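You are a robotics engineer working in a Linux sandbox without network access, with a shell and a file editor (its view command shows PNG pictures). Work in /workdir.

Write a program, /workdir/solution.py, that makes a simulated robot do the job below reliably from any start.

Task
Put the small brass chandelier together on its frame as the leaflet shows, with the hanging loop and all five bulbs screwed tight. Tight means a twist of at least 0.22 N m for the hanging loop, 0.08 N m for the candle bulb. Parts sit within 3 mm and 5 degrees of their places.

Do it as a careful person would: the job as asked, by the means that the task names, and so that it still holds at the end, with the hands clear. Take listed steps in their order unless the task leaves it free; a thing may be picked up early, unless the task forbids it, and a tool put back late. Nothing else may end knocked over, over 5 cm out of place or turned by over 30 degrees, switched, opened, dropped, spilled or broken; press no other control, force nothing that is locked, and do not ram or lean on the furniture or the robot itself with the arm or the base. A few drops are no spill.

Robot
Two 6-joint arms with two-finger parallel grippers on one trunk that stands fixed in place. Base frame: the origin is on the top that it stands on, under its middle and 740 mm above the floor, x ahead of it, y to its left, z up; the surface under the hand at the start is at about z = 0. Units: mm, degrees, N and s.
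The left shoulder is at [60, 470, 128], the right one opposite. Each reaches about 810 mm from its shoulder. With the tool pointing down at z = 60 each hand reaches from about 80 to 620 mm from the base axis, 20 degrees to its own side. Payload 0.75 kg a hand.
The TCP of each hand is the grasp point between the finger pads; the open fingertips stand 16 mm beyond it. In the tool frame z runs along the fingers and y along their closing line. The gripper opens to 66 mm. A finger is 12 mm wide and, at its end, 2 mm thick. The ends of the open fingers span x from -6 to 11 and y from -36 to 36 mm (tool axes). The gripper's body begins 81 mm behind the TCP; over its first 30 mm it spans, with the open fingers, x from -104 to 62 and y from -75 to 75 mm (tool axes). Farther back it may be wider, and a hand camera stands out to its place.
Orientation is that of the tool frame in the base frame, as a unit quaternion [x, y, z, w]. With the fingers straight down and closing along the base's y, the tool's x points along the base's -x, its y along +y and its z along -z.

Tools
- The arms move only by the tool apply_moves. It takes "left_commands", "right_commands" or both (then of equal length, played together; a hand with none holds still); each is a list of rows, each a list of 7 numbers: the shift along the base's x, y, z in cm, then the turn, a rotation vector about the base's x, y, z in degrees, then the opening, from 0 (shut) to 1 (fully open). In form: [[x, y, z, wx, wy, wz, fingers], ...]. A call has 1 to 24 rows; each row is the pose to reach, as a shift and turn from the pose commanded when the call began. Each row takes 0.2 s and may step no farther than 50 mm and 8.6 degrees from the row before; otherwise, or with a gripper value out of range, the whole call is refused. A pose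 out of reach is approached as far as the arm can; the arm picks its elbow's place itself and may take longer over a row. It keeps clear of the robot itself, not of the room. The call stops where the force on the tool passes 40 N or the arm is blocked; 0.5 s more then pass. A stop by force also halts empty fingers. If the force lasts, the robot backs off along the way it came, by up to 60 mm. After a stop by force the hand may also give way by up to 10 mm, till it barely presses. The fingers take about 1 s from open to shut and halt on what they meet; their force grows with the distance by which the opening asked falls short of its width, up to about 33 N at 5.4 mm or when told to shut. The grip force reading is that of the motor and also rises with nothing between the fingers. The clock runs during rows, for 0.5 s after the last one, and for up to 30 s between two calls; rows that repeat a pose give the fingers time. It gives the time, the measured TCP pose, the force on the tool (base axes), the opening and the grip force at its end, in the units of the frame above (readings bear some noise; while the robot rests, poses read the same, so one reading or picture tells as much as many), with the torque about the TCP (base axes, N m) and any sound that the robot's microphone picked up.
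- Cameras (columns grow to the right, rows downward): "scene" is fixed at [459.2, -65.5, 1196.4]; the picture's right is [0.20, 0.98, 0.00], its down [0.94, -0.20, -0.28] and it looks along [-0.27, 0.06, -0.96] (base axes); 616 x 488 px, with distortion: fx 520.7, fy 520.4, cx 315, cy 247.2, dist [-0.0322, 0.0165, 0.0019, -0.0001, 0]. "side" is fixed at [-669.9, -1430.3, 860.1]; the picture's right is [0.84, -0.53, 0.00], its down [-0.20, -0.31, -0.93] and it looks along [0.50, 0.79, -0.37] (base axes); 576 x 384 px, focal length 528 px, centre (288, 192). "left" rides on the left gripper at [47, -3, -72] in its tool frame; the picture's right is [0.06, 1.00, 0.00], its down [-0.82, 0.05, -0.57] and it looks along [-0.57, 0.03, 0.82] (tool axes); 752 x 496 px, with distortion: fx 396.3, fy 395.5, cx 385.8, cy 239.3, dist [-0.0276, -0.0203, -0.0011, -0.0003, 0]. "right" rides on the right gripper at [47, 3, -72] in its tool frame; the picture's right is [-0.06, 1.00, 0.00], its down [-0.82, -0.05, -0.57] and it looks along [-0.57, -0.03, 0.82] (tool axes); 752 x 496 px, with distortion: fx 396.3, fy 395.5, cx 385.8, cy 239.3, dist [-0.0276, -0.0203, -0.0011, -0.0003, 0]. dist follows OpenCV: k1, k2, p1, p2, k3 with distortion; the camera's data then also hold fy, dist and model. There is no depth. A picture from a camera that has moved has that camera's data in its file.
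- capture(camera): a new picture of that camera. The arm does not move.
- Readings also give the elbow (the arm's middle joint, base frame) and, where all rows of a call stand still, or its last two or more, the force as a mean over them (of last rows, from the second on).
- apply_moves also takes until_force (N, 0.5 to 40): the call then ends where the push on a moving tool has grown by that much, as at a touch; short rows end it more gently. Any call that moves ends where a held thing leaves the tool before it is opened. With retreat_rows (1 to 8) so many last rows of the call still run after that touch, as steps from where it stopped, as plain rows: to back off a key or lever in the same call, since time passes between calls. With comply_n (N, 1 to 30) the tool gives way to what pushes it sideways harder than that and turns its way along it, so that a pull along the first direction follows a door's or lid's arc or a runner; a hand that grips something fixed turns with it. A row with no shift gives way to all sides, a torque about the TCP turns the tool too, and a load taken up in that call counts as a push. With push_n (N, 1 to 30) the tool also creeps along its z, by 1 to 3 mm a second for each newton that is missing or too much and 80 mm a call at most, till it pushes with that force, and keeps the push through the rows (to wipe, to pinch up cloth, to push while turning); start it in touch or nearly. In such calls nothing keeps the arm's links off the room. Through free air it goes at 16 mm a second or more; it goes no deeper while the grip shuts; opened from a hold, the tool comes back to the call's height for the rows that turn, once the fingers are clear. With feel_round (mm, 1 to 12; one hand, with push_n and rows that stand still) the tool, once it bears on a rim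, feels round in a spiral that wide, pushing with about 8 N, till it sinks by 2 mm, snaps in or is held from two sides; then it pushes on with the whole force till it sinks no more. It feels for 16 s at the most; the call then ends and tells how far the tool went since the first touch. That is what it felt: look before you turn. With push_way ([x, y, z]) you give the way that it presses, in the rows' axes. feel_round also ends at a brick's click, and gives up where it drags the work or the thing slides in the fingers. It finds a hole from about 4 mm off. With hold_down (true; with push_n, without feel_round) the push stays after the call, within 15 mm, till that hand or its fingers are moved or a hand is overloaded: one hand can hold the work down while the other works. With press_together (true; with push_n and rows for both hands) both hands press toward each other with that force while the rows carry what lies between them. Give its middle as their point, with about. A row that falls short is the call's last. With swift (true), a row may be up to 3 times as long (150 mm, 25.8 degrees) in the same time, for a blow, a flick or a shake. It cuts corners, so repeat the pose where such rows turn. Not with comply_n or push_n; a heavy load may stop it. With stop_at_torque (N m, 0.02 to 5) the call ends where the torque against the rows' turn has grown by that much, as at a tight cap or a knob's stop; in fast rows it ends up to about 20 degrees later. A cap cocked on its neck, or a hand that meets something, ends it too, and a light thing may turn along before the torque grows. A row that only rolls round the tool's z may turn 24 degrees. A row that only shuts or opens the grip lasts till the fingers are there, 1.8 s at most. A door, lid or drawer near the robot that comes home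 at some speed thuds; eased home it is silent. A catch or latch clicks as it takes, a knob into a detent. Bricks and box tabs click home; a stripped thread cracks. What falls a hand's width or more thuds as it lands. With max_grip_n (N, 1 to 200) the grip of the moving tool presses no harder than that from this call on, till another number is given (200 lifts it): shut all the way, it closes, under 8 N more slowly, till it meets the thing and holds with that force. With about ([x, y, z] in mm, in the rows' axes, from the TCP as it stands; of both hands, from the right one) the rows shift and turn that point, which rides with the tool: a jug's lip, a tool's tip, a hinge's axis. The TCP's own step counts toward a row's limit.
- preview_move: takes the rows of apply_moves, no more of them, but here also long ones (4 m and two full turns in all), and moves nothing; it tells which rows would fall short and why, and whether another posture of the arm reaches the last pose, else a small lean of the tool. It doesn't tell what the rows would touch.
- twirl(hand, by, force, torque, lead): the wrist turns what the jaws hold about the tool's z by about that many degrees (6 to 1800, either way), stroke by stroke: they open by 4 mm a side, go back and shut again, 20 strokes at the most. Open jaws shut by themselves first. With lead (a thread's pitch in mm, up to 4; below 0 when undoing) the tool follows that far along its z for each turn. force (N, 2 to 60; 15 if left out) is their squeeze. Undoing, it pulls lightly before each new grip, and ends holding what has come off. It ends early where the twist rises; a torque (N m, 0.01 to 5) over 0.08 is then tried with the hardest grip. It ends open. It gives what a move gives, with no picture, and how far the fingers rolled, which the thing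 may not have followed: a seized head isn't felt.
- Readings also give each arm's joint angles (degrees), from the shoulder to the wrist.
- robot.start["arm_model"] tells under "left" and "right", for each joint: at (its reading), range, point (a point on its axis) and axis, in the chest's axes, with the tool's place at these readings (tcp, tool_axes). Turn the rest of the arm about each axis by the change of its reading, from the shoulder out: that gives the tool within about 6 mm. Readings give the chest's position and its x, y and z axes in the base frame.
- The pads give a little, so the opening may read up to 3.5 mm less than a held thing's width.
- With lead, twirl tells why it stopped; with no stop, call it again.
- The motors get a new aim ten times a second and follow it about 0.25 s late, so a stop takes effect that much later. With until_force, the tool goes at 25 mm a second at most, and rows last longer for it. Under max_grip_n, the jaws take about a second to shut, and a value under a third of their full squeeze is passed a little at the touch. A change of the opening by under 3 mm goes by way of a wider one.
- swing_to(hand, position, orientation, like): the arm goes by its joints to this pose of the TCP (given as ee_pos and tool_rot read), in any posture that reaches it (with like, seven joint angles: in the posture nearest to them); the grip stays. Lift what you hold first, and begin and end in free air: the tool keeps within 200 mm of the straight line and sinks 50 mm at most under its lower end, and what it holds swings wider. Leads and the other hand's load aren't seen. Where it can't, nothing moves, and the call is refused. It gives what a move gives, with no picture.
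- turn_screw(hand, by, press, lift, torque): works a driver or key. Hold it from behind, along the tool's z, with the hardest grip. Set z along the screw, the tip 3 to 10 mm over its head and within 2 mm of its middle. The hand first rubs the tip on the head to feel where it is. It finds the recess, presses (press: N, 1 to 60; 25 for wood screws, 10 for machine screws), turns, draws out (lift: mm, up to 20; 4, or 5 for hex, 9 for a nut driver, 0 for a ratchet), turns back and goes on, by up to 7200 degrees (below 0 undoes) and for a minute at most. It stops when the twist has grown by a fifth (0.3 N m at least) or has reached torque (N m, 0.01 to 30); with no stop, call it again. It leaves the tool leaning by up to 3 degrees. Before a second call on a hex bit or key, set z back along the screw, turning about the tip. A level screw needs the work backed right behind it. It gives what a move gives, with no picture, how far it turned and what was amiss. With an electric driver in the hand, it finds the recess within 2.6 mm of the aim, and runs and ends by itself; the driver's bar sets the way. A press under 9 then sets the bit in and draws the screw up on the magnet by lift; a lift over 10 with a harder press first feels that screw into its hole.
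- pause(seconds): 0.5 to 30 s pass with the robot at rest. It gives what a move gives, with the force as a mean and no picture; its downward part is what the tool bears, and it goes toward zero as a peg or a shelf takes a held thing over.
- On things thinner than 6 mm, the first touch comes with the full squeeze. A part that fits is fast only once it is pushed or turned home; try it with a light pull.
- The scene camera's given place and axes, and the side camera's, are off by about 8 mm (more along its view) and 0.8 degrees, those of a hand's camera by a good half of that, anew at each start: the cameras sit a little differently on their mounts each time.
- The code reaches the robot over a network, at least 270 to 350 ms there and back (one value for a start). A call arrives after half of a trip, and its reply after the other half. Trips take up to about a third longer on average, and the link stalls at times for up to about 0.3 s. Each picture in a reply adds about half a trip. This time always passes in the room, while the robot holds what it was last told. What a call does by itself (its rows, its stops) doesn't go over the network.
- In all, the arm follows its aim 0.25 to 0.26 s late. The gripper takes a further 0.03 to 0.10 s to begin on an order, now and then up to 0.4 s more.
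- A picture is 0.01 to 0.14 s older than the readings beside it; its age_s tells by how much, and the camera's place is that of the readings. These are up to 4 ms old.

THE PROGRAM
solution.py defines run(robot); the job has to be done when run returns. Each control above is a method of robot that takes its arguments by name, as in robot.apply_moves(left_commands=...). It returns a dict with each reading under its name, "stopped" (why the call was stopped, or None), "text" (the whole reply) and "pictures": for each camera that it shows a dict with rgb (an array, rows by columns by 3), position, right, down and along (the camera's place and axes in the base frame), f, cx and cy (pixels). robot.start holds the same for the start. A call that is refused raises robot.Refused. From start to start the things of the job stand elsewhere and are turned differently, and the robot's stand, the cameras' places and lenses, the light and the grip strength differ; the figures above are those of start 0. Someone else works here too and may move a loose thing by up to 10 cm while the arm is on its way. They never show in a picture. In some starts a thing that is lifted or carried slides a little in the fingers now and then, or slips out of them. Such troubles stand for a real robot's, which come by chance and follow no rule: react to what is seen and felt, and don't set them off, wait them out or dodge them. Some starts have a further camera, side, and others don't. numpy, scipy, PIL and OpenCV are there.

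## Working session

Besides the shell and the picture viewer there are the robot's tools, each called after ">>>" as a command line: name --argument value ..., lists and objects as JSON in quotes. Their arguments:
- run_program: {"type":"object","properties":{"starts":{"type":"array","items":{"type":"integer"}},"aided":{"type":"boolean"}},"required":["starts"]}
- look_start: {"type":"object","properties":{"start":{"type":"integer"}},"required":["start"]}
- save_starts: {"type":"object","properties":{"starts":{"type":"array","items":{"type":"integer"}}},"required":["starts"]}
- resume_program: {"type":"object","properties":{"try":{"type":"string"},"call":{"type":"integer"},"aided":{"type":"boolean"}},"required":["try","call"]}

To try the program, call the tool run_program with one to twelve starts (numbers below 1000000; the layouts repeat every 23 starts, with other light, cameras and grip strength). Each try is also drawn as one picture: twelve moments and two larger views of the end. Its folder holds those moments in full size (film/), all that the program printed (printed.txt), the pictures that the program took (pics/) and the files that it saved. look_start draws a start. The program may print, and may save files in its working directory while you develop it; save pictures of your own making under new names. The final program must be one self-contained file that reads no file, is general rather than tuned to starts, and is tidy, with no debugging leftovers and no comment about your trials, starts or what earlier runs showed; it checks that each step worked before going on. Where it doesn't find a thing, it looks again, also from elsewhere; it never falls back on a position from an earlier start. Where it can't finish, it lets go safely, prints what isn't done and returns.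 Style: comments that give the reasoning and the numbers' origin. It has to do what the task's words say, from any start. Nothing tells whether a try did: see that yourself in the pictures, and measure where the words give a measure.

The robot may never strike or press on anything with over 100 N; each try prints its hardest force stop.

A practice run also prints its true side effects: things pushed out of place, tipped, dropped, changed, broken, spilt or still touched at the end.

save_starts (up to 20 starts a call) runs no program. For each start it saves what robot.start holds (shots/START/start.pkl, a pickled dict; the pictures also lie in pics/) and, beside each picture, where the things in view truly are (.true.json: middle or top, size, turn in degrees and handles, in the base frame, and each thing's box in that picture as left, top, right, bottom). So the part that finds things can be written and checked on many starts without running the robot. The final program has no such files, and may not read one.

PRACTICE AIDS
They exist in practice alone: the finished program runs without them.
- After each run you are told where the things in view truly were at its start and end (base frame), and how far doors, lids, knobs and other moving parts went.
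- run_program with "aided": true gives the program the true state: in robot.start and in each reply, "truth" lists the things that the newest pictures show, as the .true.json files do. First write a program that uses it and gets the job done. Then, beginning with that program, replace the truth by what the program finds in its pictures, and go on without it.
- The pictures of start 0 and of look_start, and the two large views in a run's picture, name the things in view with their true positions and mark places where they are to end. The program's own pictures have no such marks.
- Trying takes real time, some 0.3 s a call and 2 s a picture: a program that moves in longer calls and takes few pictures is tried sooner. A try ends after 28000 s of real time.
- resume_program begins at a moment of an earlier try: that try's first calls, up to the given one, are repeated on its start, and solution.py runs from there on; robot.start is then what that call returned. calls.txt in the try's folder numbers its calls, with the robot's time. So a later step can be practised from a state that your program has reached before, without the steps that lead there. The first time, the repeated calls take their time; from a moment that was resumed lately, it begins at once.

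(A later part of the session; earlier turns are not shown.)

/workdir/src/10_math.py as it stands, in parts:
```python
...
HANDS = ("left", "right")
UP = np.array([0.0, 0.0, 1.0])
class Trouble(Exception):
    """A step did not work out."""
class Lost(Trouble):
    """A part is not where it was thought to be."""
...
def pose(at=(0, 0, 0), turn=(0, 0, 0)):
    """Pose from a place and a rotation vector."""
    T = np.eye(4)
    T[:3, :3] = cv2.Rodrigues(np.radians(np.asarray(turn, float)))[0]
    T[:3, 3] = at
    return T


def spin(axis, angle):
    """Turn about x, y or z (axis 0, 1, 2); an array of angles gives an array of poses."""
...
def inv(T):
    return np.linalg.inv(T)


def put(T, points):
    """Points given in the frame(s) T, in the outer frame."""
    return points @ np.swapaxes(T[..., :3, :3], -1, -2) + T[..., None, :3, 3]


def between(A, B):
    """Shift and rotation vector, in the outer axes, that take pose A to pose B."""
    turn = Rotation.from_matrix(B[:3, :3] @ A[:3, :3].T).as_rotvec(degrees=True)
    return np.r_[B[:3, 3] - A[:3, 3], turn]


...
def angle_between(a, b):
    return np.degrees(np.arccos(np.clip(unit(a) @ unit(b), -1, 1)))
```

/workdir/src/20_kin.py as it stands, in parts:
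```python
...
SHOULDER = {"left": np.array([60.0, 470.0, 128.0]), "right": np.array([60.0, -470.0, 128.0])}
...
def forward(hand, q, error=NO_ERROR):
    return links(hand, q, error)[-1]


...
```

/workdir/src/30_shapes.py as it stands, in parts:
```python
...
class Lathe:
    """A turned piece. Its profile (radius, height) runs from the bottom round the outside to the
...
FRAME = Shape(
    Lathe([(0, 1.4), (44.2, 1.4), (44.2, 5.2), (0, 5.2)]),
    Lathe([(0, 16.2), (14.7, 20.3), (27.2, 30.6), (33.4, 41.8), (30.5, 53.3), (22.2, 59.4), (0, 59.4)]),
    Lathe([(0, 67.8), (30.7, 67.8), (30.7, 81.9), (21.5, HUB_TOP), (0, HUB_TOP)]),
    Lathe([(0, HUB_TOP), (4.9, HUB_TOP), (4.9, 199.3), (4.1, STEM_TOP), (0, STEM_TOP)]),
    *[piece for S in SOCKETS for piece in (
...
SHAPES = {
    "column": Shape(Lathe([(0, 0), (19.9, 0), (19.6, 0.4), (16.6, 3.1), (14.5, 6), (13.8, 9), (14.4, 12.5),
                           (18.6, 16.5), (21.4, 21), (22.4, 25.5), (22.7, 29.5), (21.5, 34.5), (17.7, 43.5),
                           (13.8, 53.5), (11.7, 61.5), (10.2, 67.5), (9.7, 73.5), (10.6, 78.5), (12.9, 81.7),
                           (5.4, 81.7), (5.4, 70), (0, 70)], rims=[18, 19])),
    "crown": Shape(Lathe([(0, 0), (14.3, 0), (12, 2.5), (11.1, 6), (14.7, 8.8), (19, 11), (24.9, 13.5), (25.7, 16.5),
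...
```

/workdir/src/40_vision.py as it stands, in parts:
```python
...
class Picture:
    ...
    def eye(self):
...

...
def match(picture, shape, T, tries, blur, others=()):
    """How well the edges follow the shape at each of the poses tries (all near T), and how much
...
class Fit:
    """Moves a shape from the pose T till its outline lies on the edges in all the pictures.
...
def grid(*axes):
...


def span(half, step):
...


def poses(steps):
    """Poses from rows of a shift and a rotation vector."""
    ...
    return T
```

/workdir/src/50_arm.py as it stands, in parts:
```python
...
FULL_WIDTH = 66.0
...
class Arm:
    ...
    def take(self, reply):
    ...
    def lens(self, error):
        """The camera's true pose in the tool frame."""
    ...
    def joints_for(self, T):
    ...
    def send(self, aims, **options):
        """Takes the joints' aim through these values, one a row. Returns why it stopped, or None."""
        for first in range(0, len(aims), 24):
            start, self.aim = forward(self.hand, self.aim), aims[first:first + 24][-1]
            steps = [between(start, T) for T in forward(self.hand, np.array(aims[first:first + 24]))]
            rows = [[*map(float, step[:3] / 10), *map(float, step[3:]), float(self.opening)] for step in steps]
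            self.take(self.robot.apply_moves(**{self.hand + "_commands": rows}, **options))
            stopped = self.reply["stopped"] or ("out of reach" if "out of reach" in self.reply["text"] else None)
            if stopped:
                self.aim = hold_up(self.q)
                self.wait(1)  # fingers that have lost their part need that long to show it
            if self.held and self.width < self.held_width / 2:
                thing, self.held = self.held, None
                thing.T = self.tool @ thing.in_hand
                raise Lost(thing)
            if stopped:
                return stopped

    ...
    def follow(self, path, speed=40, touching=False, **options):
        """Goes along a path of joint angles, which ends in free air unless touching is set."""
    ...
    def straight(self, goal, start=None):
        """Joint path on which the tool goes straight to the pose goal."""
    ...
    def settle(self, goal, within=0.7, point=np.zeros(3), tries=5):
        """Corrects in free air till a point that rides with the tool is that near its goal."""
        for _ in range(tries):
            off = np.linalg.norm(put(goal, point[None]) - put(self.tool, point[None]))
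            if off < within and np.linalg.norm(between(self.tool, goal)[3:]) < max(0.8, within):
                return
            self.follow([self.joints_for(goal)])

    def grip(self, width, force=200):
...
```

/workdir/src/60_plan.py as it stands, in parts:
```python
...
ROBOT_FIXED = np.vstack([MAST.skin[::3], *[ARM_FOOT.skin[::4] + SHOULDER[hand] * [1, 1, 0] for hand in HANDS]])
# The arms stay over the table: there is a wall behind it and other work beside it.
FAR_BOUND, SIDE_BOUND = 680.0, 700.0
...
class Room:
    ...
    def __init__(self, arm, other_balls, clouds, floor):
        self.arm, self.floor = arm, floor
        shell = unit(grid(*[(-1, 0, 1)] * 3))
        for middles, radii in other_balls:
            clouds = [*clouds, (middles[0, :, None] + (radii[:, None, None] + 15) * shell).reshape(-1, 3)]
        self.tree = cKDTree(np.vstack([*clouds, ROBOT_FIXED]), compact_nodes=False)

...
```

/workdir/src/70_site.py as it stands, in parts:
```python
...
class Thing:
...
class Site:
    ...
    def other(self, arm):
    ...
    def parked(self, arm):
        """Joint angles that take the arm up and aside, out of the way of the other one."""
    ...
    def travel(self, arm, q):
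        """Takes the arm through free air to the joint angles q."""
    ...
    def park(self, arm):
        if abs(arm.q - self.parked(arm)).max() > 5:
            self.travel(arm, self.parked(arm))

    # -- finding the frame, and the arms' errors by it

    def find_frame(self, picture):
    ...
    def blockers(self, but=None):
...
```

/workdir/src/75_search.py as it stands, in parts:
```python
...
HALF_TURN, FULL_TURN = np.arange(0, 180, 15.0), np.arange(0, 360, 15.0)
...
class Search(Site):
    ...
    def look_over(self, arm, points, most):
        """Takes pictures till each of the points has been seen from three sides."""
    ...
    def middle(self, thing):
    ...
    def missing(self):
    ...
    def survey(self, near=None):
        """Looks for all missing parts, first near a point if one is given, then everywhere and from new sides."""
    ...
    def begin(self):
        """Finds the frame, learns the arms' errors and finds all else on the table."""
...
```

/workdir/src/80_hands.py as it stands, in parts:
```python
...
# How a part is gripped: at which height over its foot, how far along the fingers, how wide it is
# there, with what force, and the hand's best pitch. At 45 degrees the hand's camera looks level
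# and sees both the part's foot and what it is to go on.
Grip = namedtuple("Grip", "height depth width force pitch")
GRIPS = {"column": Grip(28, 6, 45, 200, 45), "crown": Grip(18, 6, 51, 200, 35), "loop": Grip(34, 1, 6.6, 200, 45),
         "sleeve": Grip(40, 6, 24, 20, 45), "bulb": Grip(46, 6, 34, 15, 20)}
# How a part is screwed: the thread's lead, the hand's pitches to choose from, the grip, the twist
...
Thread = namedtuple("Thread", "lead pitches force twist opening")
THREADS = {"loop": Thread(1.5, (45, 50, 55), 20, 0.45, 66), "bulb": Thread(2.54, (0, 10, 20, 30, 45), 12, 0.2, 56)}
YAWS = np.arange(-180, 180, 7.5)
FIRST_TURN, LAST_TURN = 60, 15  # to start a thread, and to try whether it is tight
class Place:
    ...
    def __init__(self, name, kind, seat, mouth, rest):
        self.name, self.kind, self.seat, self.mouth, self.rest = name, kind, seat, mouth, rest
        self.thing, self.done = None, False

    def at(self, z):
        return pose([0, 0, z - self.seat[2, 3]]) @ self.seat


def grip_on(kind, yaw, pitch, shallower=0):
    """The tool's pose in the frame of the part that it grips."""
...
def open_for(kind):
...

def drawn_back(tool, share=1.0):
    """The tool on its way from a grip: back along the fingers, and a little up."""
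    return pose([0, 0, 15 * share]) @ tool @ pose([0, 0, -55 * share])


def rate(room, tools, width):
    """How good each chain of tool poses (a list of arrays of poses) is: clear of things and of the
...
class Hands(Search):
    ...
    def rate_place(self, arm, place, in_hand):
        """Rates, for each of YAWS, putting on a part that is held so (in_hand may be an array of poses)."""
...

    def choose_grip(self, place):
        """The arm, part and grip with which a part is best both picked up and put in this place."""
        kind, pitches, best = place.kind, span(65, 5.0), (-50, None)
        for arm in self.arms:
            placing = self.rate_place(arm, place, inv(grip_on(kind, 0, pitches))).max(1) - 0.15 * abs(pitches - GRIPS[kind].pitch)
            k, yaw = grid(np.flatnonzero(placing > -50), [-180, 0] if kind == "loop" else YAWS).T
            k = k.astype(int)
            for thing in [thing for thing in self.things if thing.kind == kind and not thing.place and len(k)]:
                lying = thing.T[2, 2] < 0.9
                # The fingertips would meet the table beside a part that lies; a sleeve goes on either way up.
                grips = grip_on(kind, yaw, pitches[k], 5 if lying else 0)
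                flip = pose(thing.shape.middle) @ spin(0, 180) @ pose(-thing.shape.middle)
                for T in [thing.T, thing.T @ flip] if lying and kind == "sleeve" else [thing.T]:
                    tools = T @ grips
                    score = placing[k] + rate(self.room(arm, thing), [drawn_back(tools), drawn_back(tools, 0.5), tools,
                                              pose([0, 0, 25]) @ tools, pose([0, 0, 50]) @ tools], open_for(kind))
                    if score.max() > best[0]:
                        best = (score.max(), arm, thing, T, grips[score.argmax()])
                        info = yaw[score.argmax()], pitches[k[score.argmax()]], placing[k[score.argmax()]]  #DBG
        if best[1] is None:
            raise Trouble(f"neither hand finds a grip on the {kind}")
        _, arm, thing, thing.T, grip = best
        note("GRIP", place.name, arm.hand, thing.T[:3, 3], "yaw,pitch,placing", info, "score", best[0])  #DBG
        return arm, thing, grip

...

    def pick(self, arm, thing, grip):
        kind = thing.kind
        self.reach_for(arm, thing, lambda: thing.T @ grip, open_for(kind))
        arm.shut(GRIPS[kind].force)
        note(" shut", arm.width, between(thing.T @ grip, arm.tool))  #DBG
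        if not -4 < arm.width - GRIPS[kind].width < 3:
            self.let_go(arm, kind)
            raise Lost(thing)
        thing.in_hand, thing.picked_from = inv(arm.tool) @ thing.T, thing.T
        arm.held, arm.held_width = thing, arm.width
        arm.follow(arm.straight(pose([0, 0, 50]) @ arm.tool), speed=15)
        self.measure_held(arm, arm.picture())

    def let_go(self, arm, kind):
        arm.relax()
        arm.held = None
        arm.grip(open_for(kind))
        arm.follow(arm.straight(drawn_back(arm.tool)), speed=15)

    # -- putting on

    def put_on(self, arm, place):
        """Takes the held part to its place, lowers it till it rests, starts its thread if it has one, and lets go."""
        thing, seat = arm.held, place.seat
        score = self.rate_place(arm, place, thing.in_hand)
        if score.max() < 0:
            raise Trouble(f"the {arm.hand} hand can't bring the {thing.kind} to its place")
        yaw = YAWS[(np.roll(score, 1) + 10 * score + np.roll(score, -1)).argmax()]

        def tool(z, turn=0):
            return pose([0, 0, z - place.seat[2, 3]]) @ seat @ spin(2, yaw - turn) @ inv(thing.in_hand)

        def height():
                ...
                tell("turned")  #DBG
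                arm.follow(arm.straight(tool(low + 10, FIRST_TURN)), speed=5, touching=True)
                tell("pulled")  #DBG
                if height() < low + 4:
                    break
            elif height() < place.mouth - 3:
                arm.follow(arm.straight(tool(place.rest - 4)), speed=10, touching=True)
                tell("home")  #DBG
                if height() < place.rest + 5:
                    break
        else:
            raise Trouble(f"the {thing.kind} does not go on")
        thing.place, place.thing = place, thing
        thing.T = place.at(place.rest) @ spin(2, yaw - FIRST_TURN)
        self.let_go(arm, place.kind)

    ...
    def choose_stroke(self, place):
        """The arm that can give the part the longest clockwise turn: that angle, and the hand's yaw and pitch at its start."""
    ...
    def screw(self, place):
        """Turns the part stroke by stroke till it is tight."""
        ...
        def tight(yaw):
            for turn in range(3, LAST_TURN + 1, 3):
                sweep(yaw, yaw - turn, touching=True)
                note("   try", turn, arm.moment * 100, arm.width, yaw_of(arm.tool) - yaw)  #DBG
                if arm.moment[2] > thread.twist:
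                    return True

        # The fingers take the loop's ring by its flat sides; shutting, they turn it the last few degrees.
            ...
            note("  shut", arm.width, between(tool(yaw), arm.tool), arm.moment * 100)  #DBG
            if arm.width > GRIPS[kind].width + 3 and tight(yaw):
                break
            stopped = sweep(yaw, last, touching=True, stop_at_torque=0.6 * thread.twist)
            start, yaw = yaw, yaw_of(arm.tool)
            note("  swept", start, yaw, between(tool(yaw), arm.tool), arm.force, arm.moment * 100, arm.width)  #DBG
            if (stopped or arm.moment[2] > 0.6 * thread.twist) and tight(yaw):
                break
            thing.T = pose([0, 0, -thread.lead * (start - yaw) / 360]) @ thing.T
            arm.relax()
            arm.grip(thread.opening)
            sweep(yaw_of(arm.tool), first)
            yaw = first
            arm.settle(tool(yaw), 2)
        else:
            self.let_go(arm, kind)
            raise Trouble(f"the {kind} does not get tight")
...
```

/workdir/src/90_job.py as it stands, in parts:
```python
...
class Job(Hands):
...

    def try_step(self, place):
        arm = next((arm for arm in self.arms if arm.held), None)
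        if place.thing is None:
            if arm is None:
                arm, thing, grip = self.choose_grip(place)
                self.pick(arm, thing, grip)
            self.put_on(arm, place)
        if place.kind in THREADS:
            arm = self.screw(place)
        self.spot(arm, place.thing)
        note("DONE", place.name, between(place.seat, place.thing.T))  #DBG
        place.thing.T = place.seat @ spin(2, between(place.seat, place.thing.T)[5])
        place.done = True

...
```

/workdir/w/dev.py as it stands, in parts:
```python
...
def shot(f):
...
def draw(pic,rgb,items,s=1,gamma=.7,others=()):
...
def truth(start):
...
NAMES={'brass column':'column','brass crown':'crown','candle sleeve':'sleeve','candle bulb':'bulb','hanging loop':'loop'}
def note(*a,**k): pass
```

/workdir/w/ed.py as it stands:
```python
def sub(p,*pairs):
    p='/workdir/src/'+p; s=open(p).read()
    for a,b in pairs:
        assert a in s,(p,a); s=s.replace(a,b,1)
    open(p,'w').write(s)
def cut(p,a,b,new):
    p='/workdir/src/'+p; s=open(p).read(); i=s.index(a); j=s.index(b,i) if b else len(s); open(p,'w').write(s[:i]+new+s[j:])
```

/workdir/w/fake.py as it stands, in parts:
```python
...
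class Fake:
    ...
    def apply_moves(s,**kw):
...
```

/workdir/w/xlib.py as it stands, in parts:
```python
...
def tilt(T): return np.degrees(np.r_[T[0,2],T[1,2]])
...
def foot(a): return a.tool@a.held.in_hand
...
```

```bash
cd /workdir; export OMP_NUM_THREADS=1; awk '$1>389 || ($1>136 && $1<232)' runs/025_start0/printed.txt | grep -E "swept|try|stroke|turned|pulled|down|felt|STOP" | cut -c1-150; python3 w/kp.py 025_start0 17 18 19 60
```

```text
  STOP 103 stopped in row 2 (left hand): it sank and bears again, or is held from two sides; the commanded pose is now the measured one
138  stroke 165.0 left 15.0 45 
151   swept -90.0 -134.69 [ 0.7 -0.1  1.1 -0.7 -0.3 -0. ] [-2.3  0.4  0.8] [-10.  -9.  15.] 5.9 
159   swept 15.0 -135.04 [-1.5 -2.4 -1.  -0.4 -0.4 -0. ] [-3.   1.1 -0.1] [-8. -8. 10.] 6.1 
165   swept 15.0 -134.53 [-1.1 -1.9 -0.2 -0.1 -0.3  0. ] [-2.6  1.4  0.6] [-3. -2. 13.] 6.0 
171   swept 15.0 -134.74 [-1.2 -1.8 -0.6 -0.4 -0.5  0. ] [-2.8  0.5  0.4] [-11.  -1.   7.] 5.9 
177   swept 15.0 -134.72 [-0.7 -1.3 -0.2 -0.3 -0.4  0. ] [-2.7  2.3 -0.3] [-9. -3.  8.] 6.3 
183   swept 15.0 -135.03 [-1.5 -2.1 -0.9 -0.4 -0.4 -0. ] [-2.5  0.9 -0.4] [ -1. -10.  10.] 6.0 
189   swept 15.0 -134.83 [-0.5 -1.2 -0.5 -0.4 -0.4  0. ] [-2.4  2.3  0.7] [-1. -8. 11.] 6.2 
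195   swept 15.0 -134.74 [-1.3 -1.8 -1.  -0.5 -0.4 -0. ] [-2.9  0.6 -0.1] [ -4. -12.  11.] 6.3 
201   swept 15.0 -134.87 [-2.5 -2.9 -0.4 -0.8 -0.4 -0. ] [-1.6 -2.1  0. ] [-10.  -7.  14.] 5.8 
207   swept 15.0 -134.53 [-1.2 -2.  -1.2 -0.2 -0.2  0. ] [-2.5  1.8 -0.4] [ -4. -11.  12.] 6.1 
213   swept 15.0 -134.69 [-2.1 -2.4  0.  -0.6 -0.4 -0. ] [-1.6 -0.5 -0.6] [-9. -6.  9.] 5.9 
219   swept 15.0 -134.47 [-2.1 -2.4 -0.2 -0.5 -0.2 -0. ] [-2.3  1.3  0. ] [-13.  -8.  12.] 6.0 
  STOP 225 stopped in row 11 (left hand): the torque grew by the amount asked; the commanded pose is now the measured one
226   swept 15.0 -55.44 [ 0.6 -2.1  0.2 -0.7  0.4  0. ] [-0.  -0.7  0. ] [-12.  13.   9.] 6.5 
227    try 3 [ 4. 16. 24.] 6.6 -2.37 
228    try 6 [ 7. -7. 55.] 7.1 -5.17 
  STOP 310 stopped in row 2 (left hand): it sank and bears again, or is held from two sides; the commanded pose is now the measured one
  STOP 383 stopped in row 2 (left hand): it sank and bears again, or is held from two sides; the commanded pose is now the measured one
411    down [-0.2  0.4 -5.2] tilt [-0.2 -0.1] F [1.1 2.2 1.6] w 33.0 
413    turned [ 0.7  0.9 -7. ] tilt [-0.5 -0.6] F [-0.1 -2.9 -1.3] w 33.0 
414    pulled [-0.1  0.2 -6.9] tilt [0.7 0.4] F [-0.4 -4.9 -9.1] w 32.9 
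417  stroke 180.0 left -22.5 10 
429   swept -22.5 -187.23 [ 1.7 -0.6  2.   0.6  0.4  0. ] [-2.3  2.8 -3. ] [-15.  -8.   3.] 32.4 
439   swept -22.5 -187.22 [-0.8 -1.5  1.9 -0.4  0.1 -0. ] [-3.9  1.8 -0.3] [3. 3. 8.] 33.0 
446   swept -22.5 -187.11 [ 0.3 -1.4 -3.4  0.1  0.1  0. ] [-4.1  2.9 -8.5] [-15. -10.   8.] 32.1 
453   swept -22.5 -187.34 [-0.7 -1.6 -3.4 -0.7 -0.5  0. ] [-2.5  0.6 -0.1] [-10.  -9.   0.] 32.5 
460   swept -22.5 -186.97 [ 0.3 -0.7 -1.9 -0.8 -0.6  0. ] [-1.3  0.5 -1.1] [-16. -12.   1.] 32.4 
466   swept -22.5 -186.78 [ 0.5 -0.9 -0.6 -0.6 -0.3 -0. ] [-2.7  2.  -0.3] [-4. -2.  7.] 32.7 
  STOP 472 stopped in row 3 (left hand): the torque grew by the amount asked; the commanded pose is now the measured one
473   swept -22.5 -33.74 [ 0.7 -1.5 -0.7  0.1  0.1  0. ] [-1.6  2.  -2.3] [-12. -12. -16.] 32.6 
474    try 3 [10.  5. 15.] 32.6 -0.92 
475    try 6 [ 3. 10. 10.] 32.6 -4.47 
476    try 9 [ 9. -3.  5.] 32.4 -7.55 
477    try 12 [ 6.  5. 17.] 32.0 -9.83 
478    try 15 [ 8.  5. 15.] 32.0 -12.85 
  STOP 484 stopped in row 3 (left hand): the torque grew by the amount asked; the commanded pose is now the measured one
485   swept -22.5 -23.42 [ 0.3 -1.4 -0.7 -0.1 -0.2  0. ] [-0.8  0.8 -2.5] [-13.   0. -12.] 33.1 
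486    try 3 [-12.   3.  23.] 33.1 -0.8 
515    down [-0.8  0.2 -6.7] tilt [ 0.4 -0.4] F [0.1 0.  3.3] w 32.4 
517    turned [-0.5  0.9 -6.9] tilt [ 0.1 -0.8] F [-0.9 -4.4  0.9] w 32.3 
518    pulled [-1. -0. -7.] tilt [0.9 0.3] F [ 0.7 -3.9 -6.5] w 32.3 
521  stroke 330.0 left 0.0 0 
534   swept 0.0 -315.2 [-1.2 -1.3 -2.1  0.7  0.5  0. ] [-1.3  0.3  1.1] [3. 1. 1.] 32.8 
542   swept 0.0 -314.71 [-0.4 -1.5 -1.4 -0.1  0.1 -0. ] [ 1.4 -5.4  0.2] [-13.   4.   4.] 32.3 
550   swept 0.0 -315.07 [-1.7 -1.  -0.5  0.3  0.4  0. ] [-1.9  0.   0. ] [6. 4. 2.] 33.0 
  STOP 557 stopped in row 10 (left hand): the torque grew by the amount asked; the commanded pose is now the measured one
558   swept 0.0 -69.59 [ 0.4 -0.9 -0.3 -0.1 -0.2  0. ] [ 1.1 -2.1  0.8] [14.  4. -3.] 32.4 
559    try 3 [ 7.  6. 15.] 32.4 -1.34 
560    try 6 [ 9.  7. 18.] 32.4 -4.2 
561    try 9 [ 7.  3. 22.] 32.7 -6.6 
588    down [-0.6 -0.1 -6.2] tilt [ 0.1 -0. ] F [1.3 1.7 5.9] w 32.2 
590    turned [ 0.2  0.6 -6.6] tilt [-0.7 -0.4] F [-2.9 -3.4 -0.8] w 32.1 
591    pulled [-0.9 -0.5 -6.5] tilt [0.6 0.7] F [  1.3   0.1 -12. ] w 32.1 
594  stroke 150.0 right 142.5 20 
607   swept 142.5 7.69 [-0.8  0.2 -2.  -0.3  0.2  0. ] [-2.3 -2.9 -7.4] [12.  1.  5.] 31.8 
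614   swept 142.5 7.45 [-0.8  0.6 -0.4  0.2 -0.2 -0. ] [-2.5 -6.1 -1.5] [ 18. -12.   9.] 33.0 
620   swept 142.5 7.66 [ 0.2 -0.1 -1.   0.4  0.   0. ] [-3.9 -5.6 -1.8] [21. -1.  5.] 32.2 
626   swept 142.5 7.22 [ 0.7 -0.2 -0.4 -0.3  0.   0. ] [-6.3 -8.4 -1.3] [20. -6.  4.] 33.2 
632   swept 142.5 7.32 [ 0.5 -0.1 -0.7 -0.3  0.4 -0. ] [-5.6 -8.3 -4.6] [ 26. -11.   2.] 32.1 
638   swept 142.5 7.66 [ 1.3 -0.8 -0.5 -0.3  0.2 -0. ] [-5.1 -7.2 -1.8] [ 23. -13.   4.] 32.9 
644   swept 142.5 7.38 [-0.4  0.2 -0.1  0.4  0.5  0. ] [-5.3 -6.1  0.2] [9. 5. 7.] 32.5 
  STOP 650 stopped in row 9 (right hand): the torque grew by the amount asked; the commanded pose is now the measured one
651   swept 142.5 81.07 [ 1.   1.1 -1.3  0.3  0.1 -0. ] [-0.7  0.  -0.2] [-1.  1. -8.] 32.2 
652    try 3 [20. -4. 17.] 32.2 -1.72 
653    try 6 [ 14. -10.  16.] 32.3 -4.39 
654    try 9 [ 7. -9. 25.] 32.3 -6.98 
680    down [-0.6  0.  -4.8] tilt [ 0.2 -0.4] F [0.2 0.9 1.9] w 32.4 
682    turned [-0.   0.3 -6.4] tilt [-0.5 -0.9] F [ 0.  -2.6  0.5] w 32.4 
683    pulled [-0.7 -1.2 -6.1] tilt [0.2 0.9] F [  0.9   0.1 -13.9] w 32.8 
686  stroke 322.5 right 52.5 0 
701   swept 52.5 -254.61 [-0.1  0.4  0.4 -0.2  0.2  0. ] [-0.3  2.   6.4] [-9.  6.  4.] 32.3 
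710   swept 52.5 -254.63 [ 0.   0.2 -0.2 -0.2  0.1  0. ] [1.4 7.4 0.2] [-6.  6.  4.] 32.4 
721   swept 52.5 -254.99 [-0.5  0.9 -3.3 -0.  -0.3 -0. ] [ 2.   8.8 -3.6] [ 3. -5. -3.] 32.4 
  STOP 728 stopped in row 14 (right hand): the torque grew by the amount asked; the commanded pose is now the measured one
729   swept 52.5 -50.04 [-0.2  0.4 -1.1  0.4  0.2  0. ] [0.1 0.8 0.9] [-15.  11. -14.] 32.8 
730    try 3 [15. -2. 17.] 32.8 -1.21 
731    try 6 [12. -1. 16.] 32.8 -4.02 
732    try 9 [-8.  6. 16.] 32.9 -7.11 
733    try 12 [-10.   6.  17.] 32.9 -9.93 
734    try 15 [ 9. -3. 10.] 32.6 -13.36 
  STOP 741 stopped in row 2 (right hand): the torque grew by the amount asked; the commanded pose is now the measured one
742   swept 52.5 51.0 [-0.5 -0.8 -1.4 -0.3 -0.1 -0. ] [0.1 0.5 3.4] [-13.  -2. -10.] 32.5 
743    try 3 [18.  6. 14.] 32.5 -0.66 
744    try 6 [12.  7. 18.] 32.5 -3.68 
745    try 9 [-6.  9. 17.] 32.7 -7.08 
746    try 12 [-1.  6. 24.] 32.8 -9.54 
774    down [-0.6 -0.2 -6.1] tilt [0.2 0.2] F [-2.1 -3.6  9.6] w 32.2 
776    turned [ 0.1  0.3 -6.8] tilt [-0.3 -0.1] F [-1.9 -5.3  2.8] w 32.2 
777    pulled [-0.8 -0.8 -6.5] tilt [0.8 1.1] F [  2.    0.5 -16.2] w 32.2 
780  stroke 330.0 right -30.0 0 
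790   swept -30.0 -344.94 [ 0.1  0.5 -0.9  0.  -0.2  0. ] [2.9 4.7 0.9] [2. 4. 3.] 32.4 
798   swept -30.0 -344.8 [-0.2 -0.4 -3.1 -0.7  0.4  0. ] [-2.2 -3.4 -6.9] [ 8. -6.  3.] 33.0 
806   swept -30.0 -344.49 [-0.1  0.4 -1.2 -0.1  0.1  0. ] [  0.1   0.4 -10.7] [ 2. -5.  7.] 32.3 
  STOP 813 stopped in row 9 (right hand): the torque grew by the amount asked; the commanded pose is now the measured one
814   swept -30.0 -95.23 [-0.6 -0.  -1.7  0.3  0.   0. ] [0.5 1.3 2.4] [-10.   8. -11.] 32.9 
815    try 3 [21. -9. 15.] 32.9 -0.91 
816    try 6 [14. -6. 14.] 32.9 -3.83 
817    try 9 [16. -6. 18.] 32.9 -6.66 
818    try 12 [ 7.  2. 13.] 32.9 -9.97 
819    try 15 [-3. -7. 12.] 32.5 -13.41 
  STOP 825 stopped in row 3 (right hand): the torque grew by the amount asked; the commanded pose is now the measured one
826   swept -30.0 -32.63 [ 0.3  0.5 -1.3 -0.1 -0.3  0. ] [-0.2  0.5  2.8] [ -4.  10. -15.] 32.8 
827    try 3 [  2. -11.  16.] 32.8 -0.72 
828    try 6 [ -7. -18.  18.] 32.8 -3.67 
829    try 9 [ 2. -7. 18.] 33.1 -6.42 
830    try 12 [-5.  3. 22.] 32.9 -9.21 
```

View /tmp/a.png

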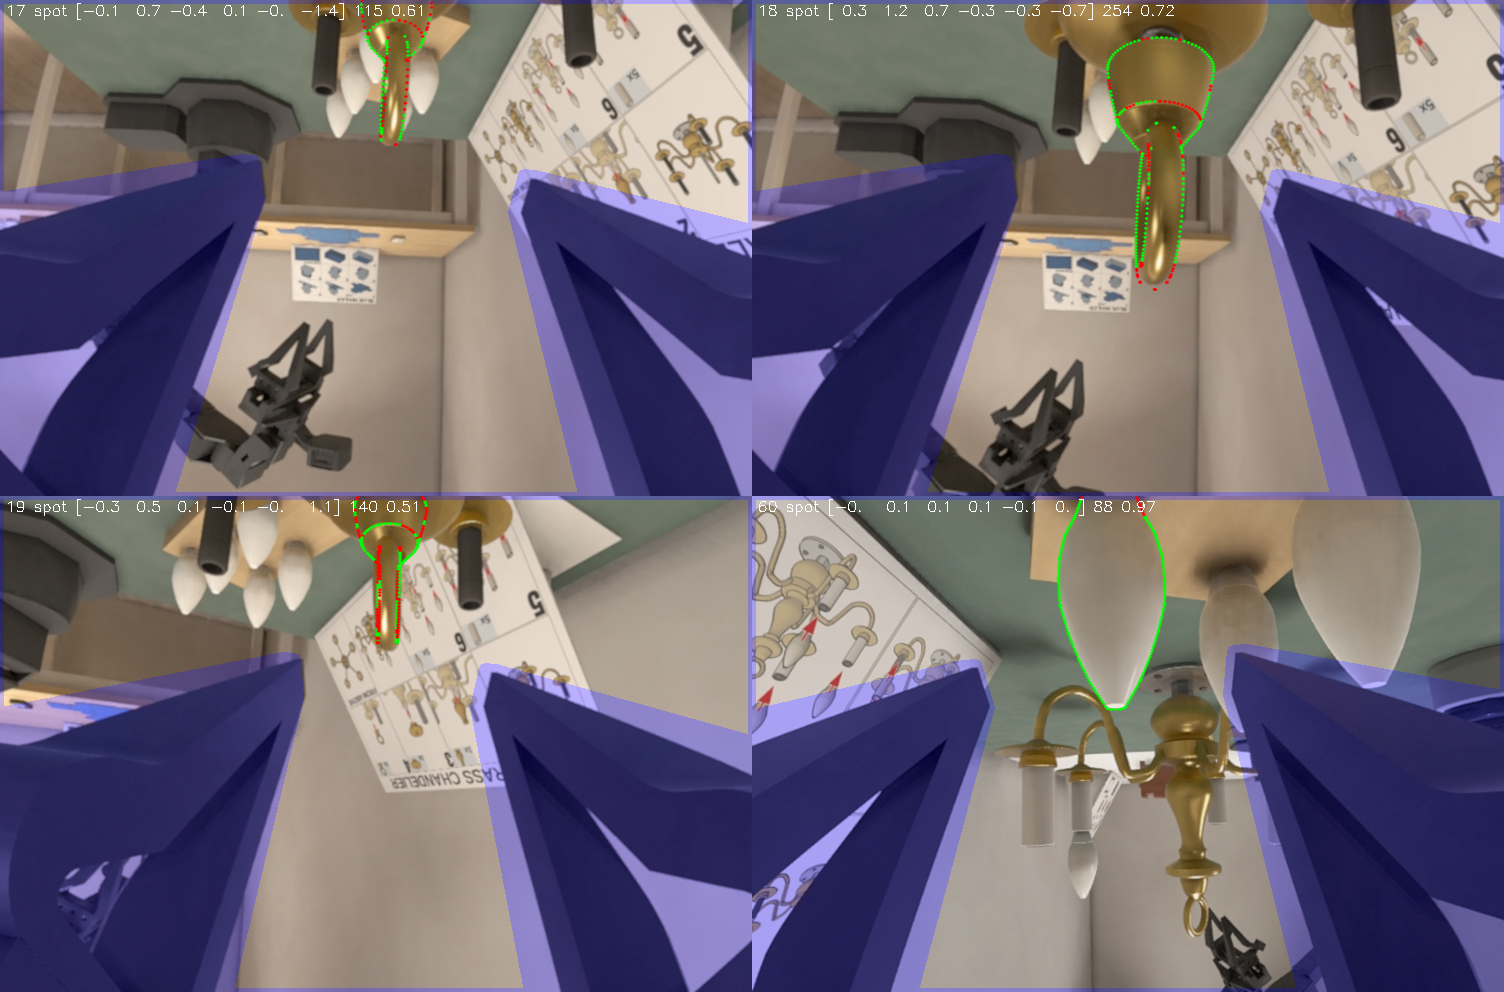

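```bash
cd /workdir; export OMP_NUM_THREADS=1; cp -r src /tmp/src_v1; python3 - <<'E'
import sys; sys.path.insert(0,'w')
from ed import *
sub('50_arm.py',
("""            self.take(self.robot.apply_moves(**{self.hand + "_commands": rows}, **options))
""","""            try:
                self.take(self.robot.apply_moves(**{self.hand + "_commands": rows}, **options))
            except self.robot.Refused as refusal:
                self.aim = before
                raise Trouble(f"a move of the {self.hand} arm was refused: {refusal}")
"""),
("""            start, self.aim = forward(self.hand, self.aim), aims[first:first + 24][-1]
            steps = [between(start, T) for T in forward(self.hand, np.array(aims[first:first + 24]))]
""","""            before, self.aim = self.aim, aims[first:first + 24][-1]
            start, *targets = forward(self.hand, np.array([before, *aims[first:first + 24]]))
            steps = [between(start, T) for T in targets]
"""),
("""            if off < within and np.linalg.norm(between(self.tool, goal)[3:]) < max(0.8, within):
                return
            self.follow([self.joints_for(goal)])
""","""            near = off < within and np.linalg.norm(between(self.tool, goal)[3:]) < max(0.8, within)
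            if near or self.follow([self.joints_for(goal)]):
                return
"""))
sub('60_plan.py',
("# The arms stay over the table","""# The robot refuses to take a hand nearer to an arm's foot than about this (mapped with preview_move).
FOOT_GUARD = Lathe([(0, 0), (117, 0), (117, 85), (66, 87), (66, 200), (0, 200)])
GUARDS = np.vstack([FOOT_GUARD.skin[::3] + SHOULDER[hand] * [1, 1, 0] for hand in HANDS])
# The arms stay over the table"""),
("np.vstack([*clouds, ROBOT_FIXED])","np.vstack([*clouds, ROBOT_FIXED, GUARDS])"))
sub('70_site.py',
("""            self.travel(arm, self.parked(arm))
""","""            self.travel(arm, self.parked(arm))
        if arm.opening < 1 and not arm.held:
            arm.grip(FULL_WIDTH)
"""))
sub('80_hands.py',
("""# there, with what force, and the hand's best pitch. At 45 degrees the hand's camera looks level
# and sees both the part's foot and what it is to go on.""","""# there, with what force, and the hand's best pitch. At 45 degrees the hand's camera looks level
# and sees both the part's foot and what it is to go on; from higher up it sees a part's rim as an
# ellipse, which tells its tilt."""),
('Grip(40, 6, 24, 20, 45)','Grip(40, 6, 24, 20, 30)'),
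('Thread(1.5, (45, 50, 55), 20, 0.45, 66)','Thread(1.5, (45, 50, 55), 26, 0.45, 66)'),
('Thread(2.54, (0, 10, 20, 30, 45), 12, 0.2, 56)','Thread(2.54, (0, 10, 20, 30, 45), 25, 0.22, 56)'),
("self.thing, self.done = None, False","self.thing, self.done, self.tried = None, False, []"))
cut('80_hands.py','    def choose_grip','    def pick(','''    def grips_for(self, arm, place):
        """Every way for the arm to pick up a part for the place: its score, the part, its pose and the grip."""
        kind, pitches = place.kind, span(65, 5.0)
        placing = self.rate_place(arm, place, inv(grip_on(kind, 0, pitches))).max(1)
        placing -= 0.15 * abs(pitches - GRIPS[kind].pitch)
        k, yaw = grid(np.flatnonzero(placing > -50), [-180, 0] if kind == "loop" else YAWS).T
        k = k.astype(int)
        for thing in [thing for thing in self.things if thing.kind == kind and not thing.place and len(k)]:
            room = self.room(arm, thing)
            # A sleeve goes on either way up. A shallow grip is less firm, but keeps the fingertips
            # off the table beside a part that lies, and off the arm's foot.
            flip = pose(thing.shape.middle) @ spin(0, 180) @ pose(-thing.shape.middle)
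            for T in [thing.T, thing.T @ flip] if kind == "sleeve" and thing.T[2, 2] < 0.9 else [thing.T]:
                for shallower in (0, 5):
                    grips = grip_on(kind, yaw, pitches[k], shallower)
                    tools = T @ grips
                    way = [drawn_back(tools), drawn_back(tools, 0.5), tools, raised(tools, 25), raised(tools, 50)]
                    score = placing[k] + rate(room, way, open_for(kind)) - shallower
                    for failed in place.tried:  # within some 25 degrees of a grip that came to nothing
                        score -= 20 * (np.linalg.norm((tools - failed)[:, :3] * [100, 100, 100, 1], axis=(1, 2)) < 60)
                    yield score.max(), arm, thing, T, grips[score.argmax()]

    def choose_grip(self, place):
        """The arm, part and grip with which a part is best both picked up and put in this place."""
        ways = [way for arm in self.arms for way in self.grips_for(arm, place) if way[0] > -50]
        if not ways:
            raise Trouble(f"neither hand finds a grip on the {place.kind}")
        _, arm, thing, thing.T, grip = max(ways, key=lambda way: way[0])
        place.tried.append(thing.T @ grip)
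        note("GRIP", place.name, arm.hand, thing.T[:3, 3], "up", thing.T[2, 2], "pitch", angle_between(grip[:3, 2], -UP) * -np.sign(grip[2, 0]), "depth", put(inv(grip), np.array([[0, 0, GRIPS[thing.kind].height]]))[0, 2], "score", max(way[0] for way in ways))  #DBG
        return arm, thing, grip

    def spot(self, arm, thing):
        """Measures a part anew from close by, and tells whether it is there."""
        picture, others = arm.picture(), [(FRAME, self.frame), *self.blockers(thing)]
        pivot = pose(self.middle(thing))
        tries = pivot @ poses(grid(span(6, 1.5), span(6, 1.5), span(4.5, 1.5), [0], [0], [0])) @ inv(pivot) @ thing.T
        starts = thing.T, tries[match(picture, thing.shape, thing.T, tries, 2.5, others)[0].argmax()]
        fit = max([Fit([picture], thing.shape, T, pivot, [4, 4, 2, 1, 1, 5], (8, 6, 4, 3, 3), others, guess=thing.T)
                   for T in starts], key=lambda fit: fit.hits)
        note(" spot", between(thing.T, fit.T), fit.seen, round(fit.share, 2), picture=picture, T=fit.T, thing=thing)  #DBG
        there = fit.share > 0.45 and fit.hits > 25
        if there:
            thing.T = fit.T
        return there

    def measure_held(self, arm, picture):
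        """Measures how the part sits in the fingers. It may have slid along the pads and swung between them."""
        thing, tool = arm.held, picture.T @ inv(arm.lens(arm.error))
        guess, pivot = tool @ thing.in_hand, tool @ pose([1, 0, GRIPS[thing.kind].depth])
        shifts = pivot @ poses(grid(span(7.5, 1.5), span(3, 0.75), span(7.5, 1.5), [0], [0], [0])) @ inv(pivot)
        starts = [shifts[match(picture, thing.shape, T, shifts @ T, 2.5)[0].argmax()] @ T
                  for T in pivot @ spin(1, span(20, 4)) @ inv(pivot) @ guess]

        def slide(fit):
            return between(np.eye(4), inv(pivot) @ fit.T @ inv(guess) @ pivot)

        # Of fits that are about as good, the one with the least slide is the likeliest.
        fit = max([Fit([picture], thing.shape, T, pivot, [3, 1.5, 3, 1, 2, 3], (8, 6, 4, 3, 3)) for T in [guess, *starts]],
                  key=lambda fit: fit.share - 0.012 * np.linalg.norm(slide(fit)))
        note(" held", slide(fit), fit.seen, round(fit.share, 2), picture=picture, T=fit.T, thing=thing)  #DBG
        thing.in_hand = inv(tool) @ fit.T
        if fit.share < 0.4:
            raise Trouble(f"the {thing.kind} does not sit in the fingers as it should")

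    def reach_for(self, arm, thing, tool, width):
        """Takes the open fingers round a part; tool() gives their pose from what is known of the part.
        A loose one is looked at twice on the way, as someone may move it at any time."""
        self.park(self.other(arm))
        self.travel(arm, arm.joints_for(drawn_back(tool())))
        arm.grip(width)
        if not self.spot(arm, thing) and not thing.place:
            raise Lost(thing)
        arm.follow(arm.straight(tool()), speed=15)
        there = self.spot(arm, thing) or thing.place
        if there:
            arm.settle(tool(), 1.2)
        if not there or np.linalg.norm(between(arm.tool, tool())[:3]) > 5:
            self.withdraw(arm)
            raise Trouble(f"the {arm.hand} hand does not get to the {thing.kind}") if there else Lost(thing)

    def withdraw(self, arm):
        arm.follow(arm.straight(drawn_back(arm.tool)), speed=15)

''')
sub('80_hands.py',
("""def drawn_back(tool, share=1.0):""","""def raised(T, height):
    return pose([0, 0, height]) @ T


def drawn_back(tool, share=1.0):"""),
("return pose([0, 0, 15 * share]) @ tool @ pose([0, 0, -55 * share])","return raised(tool, 15 * share) @ pose([0, 0, -55 * share])"),
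("return pose([0, 0, z - self.seat[2, 3]]) @ self.seat","return raised(self.seat, z - self.seat[2, 3])"),
("arm.follow(arm.straight(pose([0, 0, 50]) @ arm.tool), speed=15)","arm.follow(arm.straight(raised(arm.tool, 50)), speed=15)"),
("""        arm.grip(open_for(kind))
        arm.follow(arm.straight(drawn_back(arm.tool)), speed=15)
""","""        arm.grip(open_for(kind))
        self.withdraw(arm)

    def put_back(self, arm):
        \"\"\"Sets the held part down where it was picked up.\"\"\"
        thing = arm.held
        tool = thing.picked_from @ inv(thing.in_hand)
        self.travel(arm, arm.joints_for(raised(tool, 50)))
        arm.follow(arm.straight(raised(tool, 20)), speed=15)
        arm.settle(raised(tool, 18))
        arm.follow(arm.straight(raised(tool, -2)), speed=5, touching=True)
        thing.T = thing.picked_from
        self.let_go(arm, thing.kind)
"""),
("return pose([0, 0, z - place.seat[2, 3]]) @ seat @ spin(2, yaw - turn)","return raised(seat, z - place.seat[2, 3]) @ spin(2, yaw - turn)"),
("""                if height() < place.rest + 5:
""","""                if height() < place.rest + 15:  # if it binds this far down, it slides home once it is let go
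"""),
("""        else:
            raise Trouble(f"the {thing.kind} does not go on")""","""        else:
            arm.follow(arm.straight(tool(place.mouth + 25)), speed=10)
            raise Trouble(f"the {thing.kind} does not go on")"""),
("""            for turn in range(3, LAST_TURN + 1, 3):
""","""            \"\"\"Turns on in small steps. One high reading may be chance, so it takes two.\"\"\"
            high = 0
            for turn in range(3, LAST_TURN + 1, 3):
"""),
("""                if arm.moment[2] > thread.twist:
                    return True
""","""                high += arm.moment[2] > thread.twist
                if high == 2:
                    return True
"""),
("thing.T = pose([0, 0, -thread.lead * (start - yaw) / 360]) @ thing.T","thing.T = raised(thing.T, -thread.lead * (start - yaw) / 360)"),
)
cut('90_job.py','    def try_step',None,'''    def inspect(self, place, thing):
        """Looks at the place from several sides, and tells whether the part is on it, at whatever height."""
        self.park(self.left)
        self.park(self.right)
        points = put(place.seat, thing.shape.skin[::40])
        arm = min(self.arms, key=lambda arm: np.linalg.norm(SHOULDER[arm.hand] - points[0]))
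        pictures, others = self.look_over(arm, points, 4), [(FRAME, self.frame), *self.blockers(thing)]
        fits = []
        for turn in spin(2, HALF_TURN if thing.kind == "loop" else [0]):
            tries = np.array([place.at(z) @ turn for z in np.arange(place.seat[2, 3], place.mouth + 1, 0.5)])
            score = sum(match(picture, thing.shape, tries[0], tries, 1.5, others)[0] for picture in pictures)
            T = tries[np.argmax(score)]
            fits.append(Fit(pictures, thing.shape, T, T, [1, 1, 2, 3, 3, 8], (5, 4, 3, 3), others))
        fit = max(fits, key=lambda fit: fit.share)
        note(" inspect", between(place.seat, fit.T), len(pictures), fit.seen, fit.share)  #DBG
        if fit.share > 0.6:
            thing.T = fit.T
        return fit.share > 0.6

    def is_home(self, place, thing):
        """Within the task's 3 mm and 5 degrees, less what the measure may be off."""
        return abs(thing.T[2, 3] - place.seat[2, 3]) < 2 and angle_between(thing.T[:3, 2], UP) < 4

    def try_step(self, place):
        arm = None
        if place.thing is None:
            arm, thing, grip = self.choose_grip(place)
            self.pick(arm, thing, grip)
            self.put_on(arm, place)
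        if place.kind in THREADS:
            arm = self.screw(place)
        thing = place.thing
        if not (arm and self.spot(arm, thing) and self.is_home(place, thing)):
            if not self.inspect(place, thing):
                raise Lost(thing)
            if not self.is_home(place, thing):
                if place.kind not in THREADS:
                    thing.place = place.thing = None  # to be taken off and put on anew
                raise Trouble(f"the {thing.kind} does not sit right")
        note("DONE", place.name, between(place.seat, thing.T))  #DBG
        thing.T = place.seat @ spin(2, between(place.seat, thing.T)[5])
        place.done = True

    def find_again(self, place, thing):
        """A part that has left the fingers over its place may have dropped onto it."""
        thing.place = place.thing = None
        if np.linalg.norm((thing.T - place.seat)[:2, 3]) < 25 and self.inspect(place, thing):
            if place.kind not in THREADS and self.is_home(place, thing):
                thing.place, place.thing = place, thing
        else:
            self.things.remove(thing)
            self.survey(thing.T[:3, 3])

    def free_hands(self):
        for arm in self.arms:
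            if arm.held:
                self.put_back(arm)

    def do_step(self, place):
        lost = None
        for _ in range(8):
            try:
                self.free_hands()
                if lost:
                    thing, lost = lost, None
                    self.find_again(place, thing)
                return self.try_step(place)
            except Trouble as trouble:
                print(f"{place.name}: {trouble}")
                lost = trouble.thing if isinstance(trouble, Lost) else lost
        raise Trouble(f"the {place.name} could not be fitted")


def run(robot):
    job, places = Job(robot), []
    try:
        job.begin()
        places = job.places()
        for place in places:
            job.do_step(place)
        print("The chandelier is put together.")
    except Trouble as trouble:
        print(f"Stopped: {trouble}. Not done:", ", ".join(place.name for place in places if not place.done) or "all")
    try:
        job.free_hands()
        for arm in job.arms:
            job.park(arm)
    except Trouble as trouble:
        print(f"The hands could not be taken away: {trouble}")
''')
E
cat > /tmp/t3.py <<'E'
import sys; sys.path.insert(0,'/workdir/w')
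from fake import *
import dev; dev.note=lambda *a,**k: print('  ',*[round(x,2) if isinstance(x,float) else x for x in a])
# plans all grips and strokes on the true layouts
for st in map(int,sys.argv[1:]):
    s=Job(Fake(st)); s.frame=pose([350 if st in(9,12) else 300,10,0]); s.floor=0
    for t in truth(st):
        k=NAMES.get(t['name'],t['name'].split()[-1]); c=np.array(t['centre']); yaw=t.get('yaw',t.get('turn'))
        if abs(c[1])>540 or k not in SHAPES: continue
        if t.get('tilt',0)>45: T=pose([c[0],c[1],12],[0,0,yaw])@spin(1,90)@pose([0,0,-29])
        else: T=pose([c[0],c[1],8 if k=='bulb' else 0],[0,0,yaw+(90 if k=='loop' else 0)])
        s.things.append(Thing(k,T))
    print(st,s.missing()); t0=time.time()
    for pl in s.places():
        try:
            a,t,g=s.choose_grip(pl); t.place=pl; pl.thing=t; t.T=pl.seat
            if pl.kind in THREADS: s.choose_stroke(pl)
        except Trouble as e: print('  !!!!',pl.name,e)
    print('time',time.time()-t0)
E
python3 /tmp/t3.py 15 20
```

```text
15 {}
   GRIP column left [253. 203.   0.] up 1.0 pitch 45.0 depth 6.0 score 41.3
   GRIP crown left [362. 287.   0.] up 1.0 pitch 35.0 depth 6.0 score 35.58
   GRIP hanging loop left [249. 420.   0.] up 1.0 pitch 40.0 depth 1.0 score 33.88
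    stroke 165.0 left 15.0 45
  !!!! sleeve 1 neither hand finds a grip on the sleeve
   GRIP sleeve 2 left [ 77. 209.   0.] up 1.0 pitch 35.0 depth 6.0 score 41.71
   GRIP sleeve 3 left [246. 362.   0.] up 1.0 pitch 30.0 depth 6.0 score 42.55
   GRIP sleeve 4 left [294. 306.   0.] up 1.0 pitch 30.0 depth 6.0 score 42.57
   GRIP sleeve 5 left [306. 134.   0.] up 1.0 pitch 25.0 depth 6.0 score 37.92
   GRIP bulb 1 left [  65. -173.    8.] up 1.0 pitch 30.0 depth 6.0 score 41.02
    stroke 180.0 left -22.5 10
   GRIP bulb 2 left [ 139. -173.    8.] up 1.0 pitch 30.0 depth 6.0 score 40.67
    stroke 330.0 left 0.0 0
  !!!! bulb 3 neither hand finds a grip on the bulb
   GRIP bulb 4 right [  94. -232.    8.] up 1.0 pitch 20.0 depth 6.0 score 43.0
    stroke 337.5 left -90.0 0
   GRIP bulb 5 right [ 124. -291.    8.] up 1.0 pitch 20.0 depth 6.0 score 43.0
    stroke 330.0 right -30.0 0
time 61.367443323135376
20 {}
   GRIP column left [364. 227.   0.] up 1.0 pitch 45.0 depth 6.0 score 42.87
   GRIP crown left [382. 383.   0.] up 1.0 pitch 35.0 depth 6.0 score 35.58
   GRIP hanging loop left [231. 438.   0.] up 1.0 pitch 20.0 depth 1.0 score 37.27
    stroke 157.5 right 135.0 45
   GRIP sleeve 1 right [ 76. 144.   0.] up 1.0 pitch 30.0 depth 6.0 score 42.56
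   GRIP sleeve 2 left [252. 226.   0.] up 1.0 pitch 35.0 depth 6.0 score 41.71
   GRIP sleeve 3 left [188. 349.   0.] up 1.0 pitch 30.0 depth 6.0 score 42.55
   GRIP sleeve 4 left [198. 287.   0.] up 1.0 pitch 30.0 depth 6.0 score 42.57
   GRIP sleeve 5 left [119. 358.   0.] up 1.0 pitch -15.0 depth 6.0 score 23.36
   GRIP bulb 1 right [ 232. -225.    8.] up 1.0 pitch 50.0 depth 6.0 score 34.84
    stroke 180.0 left -22.5 10
   GRIP bulb 2 right [ 119. -262.    8.] up 1.0 pitch 45.0 depth 6.0 score 38.45
    stroke 330.0 left 0.0 0
   GRIP bulb 3 right [ 201. -158.    8.] up 1.0 pitch 20.0 depth 6.0 score 43.0
    stroke 157.5 right 150.0 20
   GRIP bulb 4 right [ 160. -210.    8.] up 1.0 pitch 20.0 depth 6.0 score 43.0
    stroke 322.5 right 60.0 0
   GRIP bulb 5 right [ 191. -277.    8.] up 1.0 pitch 20.0 depth 6.0 score 43.0
    stroke 330.0 right -30.0 0
time 51.62144923210144
```

```bash
cd /workdir; ls shots/15/pics shots/22/pics; python3 - <<'E'
import sys; sys.path.insert(0,'/workdir/w')
from dev import *
ims=[]
for st in (15,22,17,7):
    sh=shot(f'shots/{st}/pics/000_scene'); p=Picture(sh); t=[t for t in truth(st) if t['name']=='leaflet' and abs(t['centre'][1])<540][0]; print(t)
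    T=pose([*t['centre'][:2],0],[0,0,t.get('yaw',t.get('turn'))])
    ims.append(draw(p,sh['rgb'],[(SHAPES['leaflet'],T),(FRAME,pose([300,10,0]))],s=2)[200:800,100:900])
cv2.imwrite('/tmp/a.png',np.vstack([np.hstack(ims[:2]),np.hstack(ims[2:])]))
E
```

```text
shots/15/pics:
000_left.json
000_left.png
000_left.true.json
000_right.json
000_right.png
000_right.true.json
000_scene.json
000_scene.png
000_scene.true.json
000_side.json
000_side.png
000_side.true.json

shots/22/pics:
000_left.json
000_left.png
000_left.true.json
000_right.json
000_right.png
000_right.true.json
000_scene.json
000_scene.png
000_scene.true.json
000_side.json
000_side.png
000_side.true.json
{'name': 'leaflet', 'centre': [457.0, -236.0, 133.0], 'size': [420.0, 193.0, 265.0], 'yaw': -77.0, 'tilt': 0, 'foot_top_z': [0.0, 265.0], 'box': [-23, 103, 145, 457]}
{'name': 'leaflet', 'centre': [487.0, -187.0, 133.0], 'size': [420.0, 193.0, 265.0], 'yaw': -107.0, 'tilt': 0, 'foot_top_z': [0.0, 265.0], 'box': [-24, 107, 232, 521]}
{'name': 'leaflet', 'centre': [476.0, -222.0, 133.0], 'size': [420.0, 193.0, 265.0], 'yaw': -109.0, 'tilt': 0, 'foot_top_z': [0.0, 265.0], 'box': [-25, 127, 280, 523]}
{'name': 'leaflet', 'centre': [436.0, -280.0, 133.0], 'size': [420.0, 193.0, 265.0], 'yaw': -78.0, 'tilt': 0, 'foot_top_z': [0.0, 265.0], 'box': [-27, -2, 125, 214]}
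```

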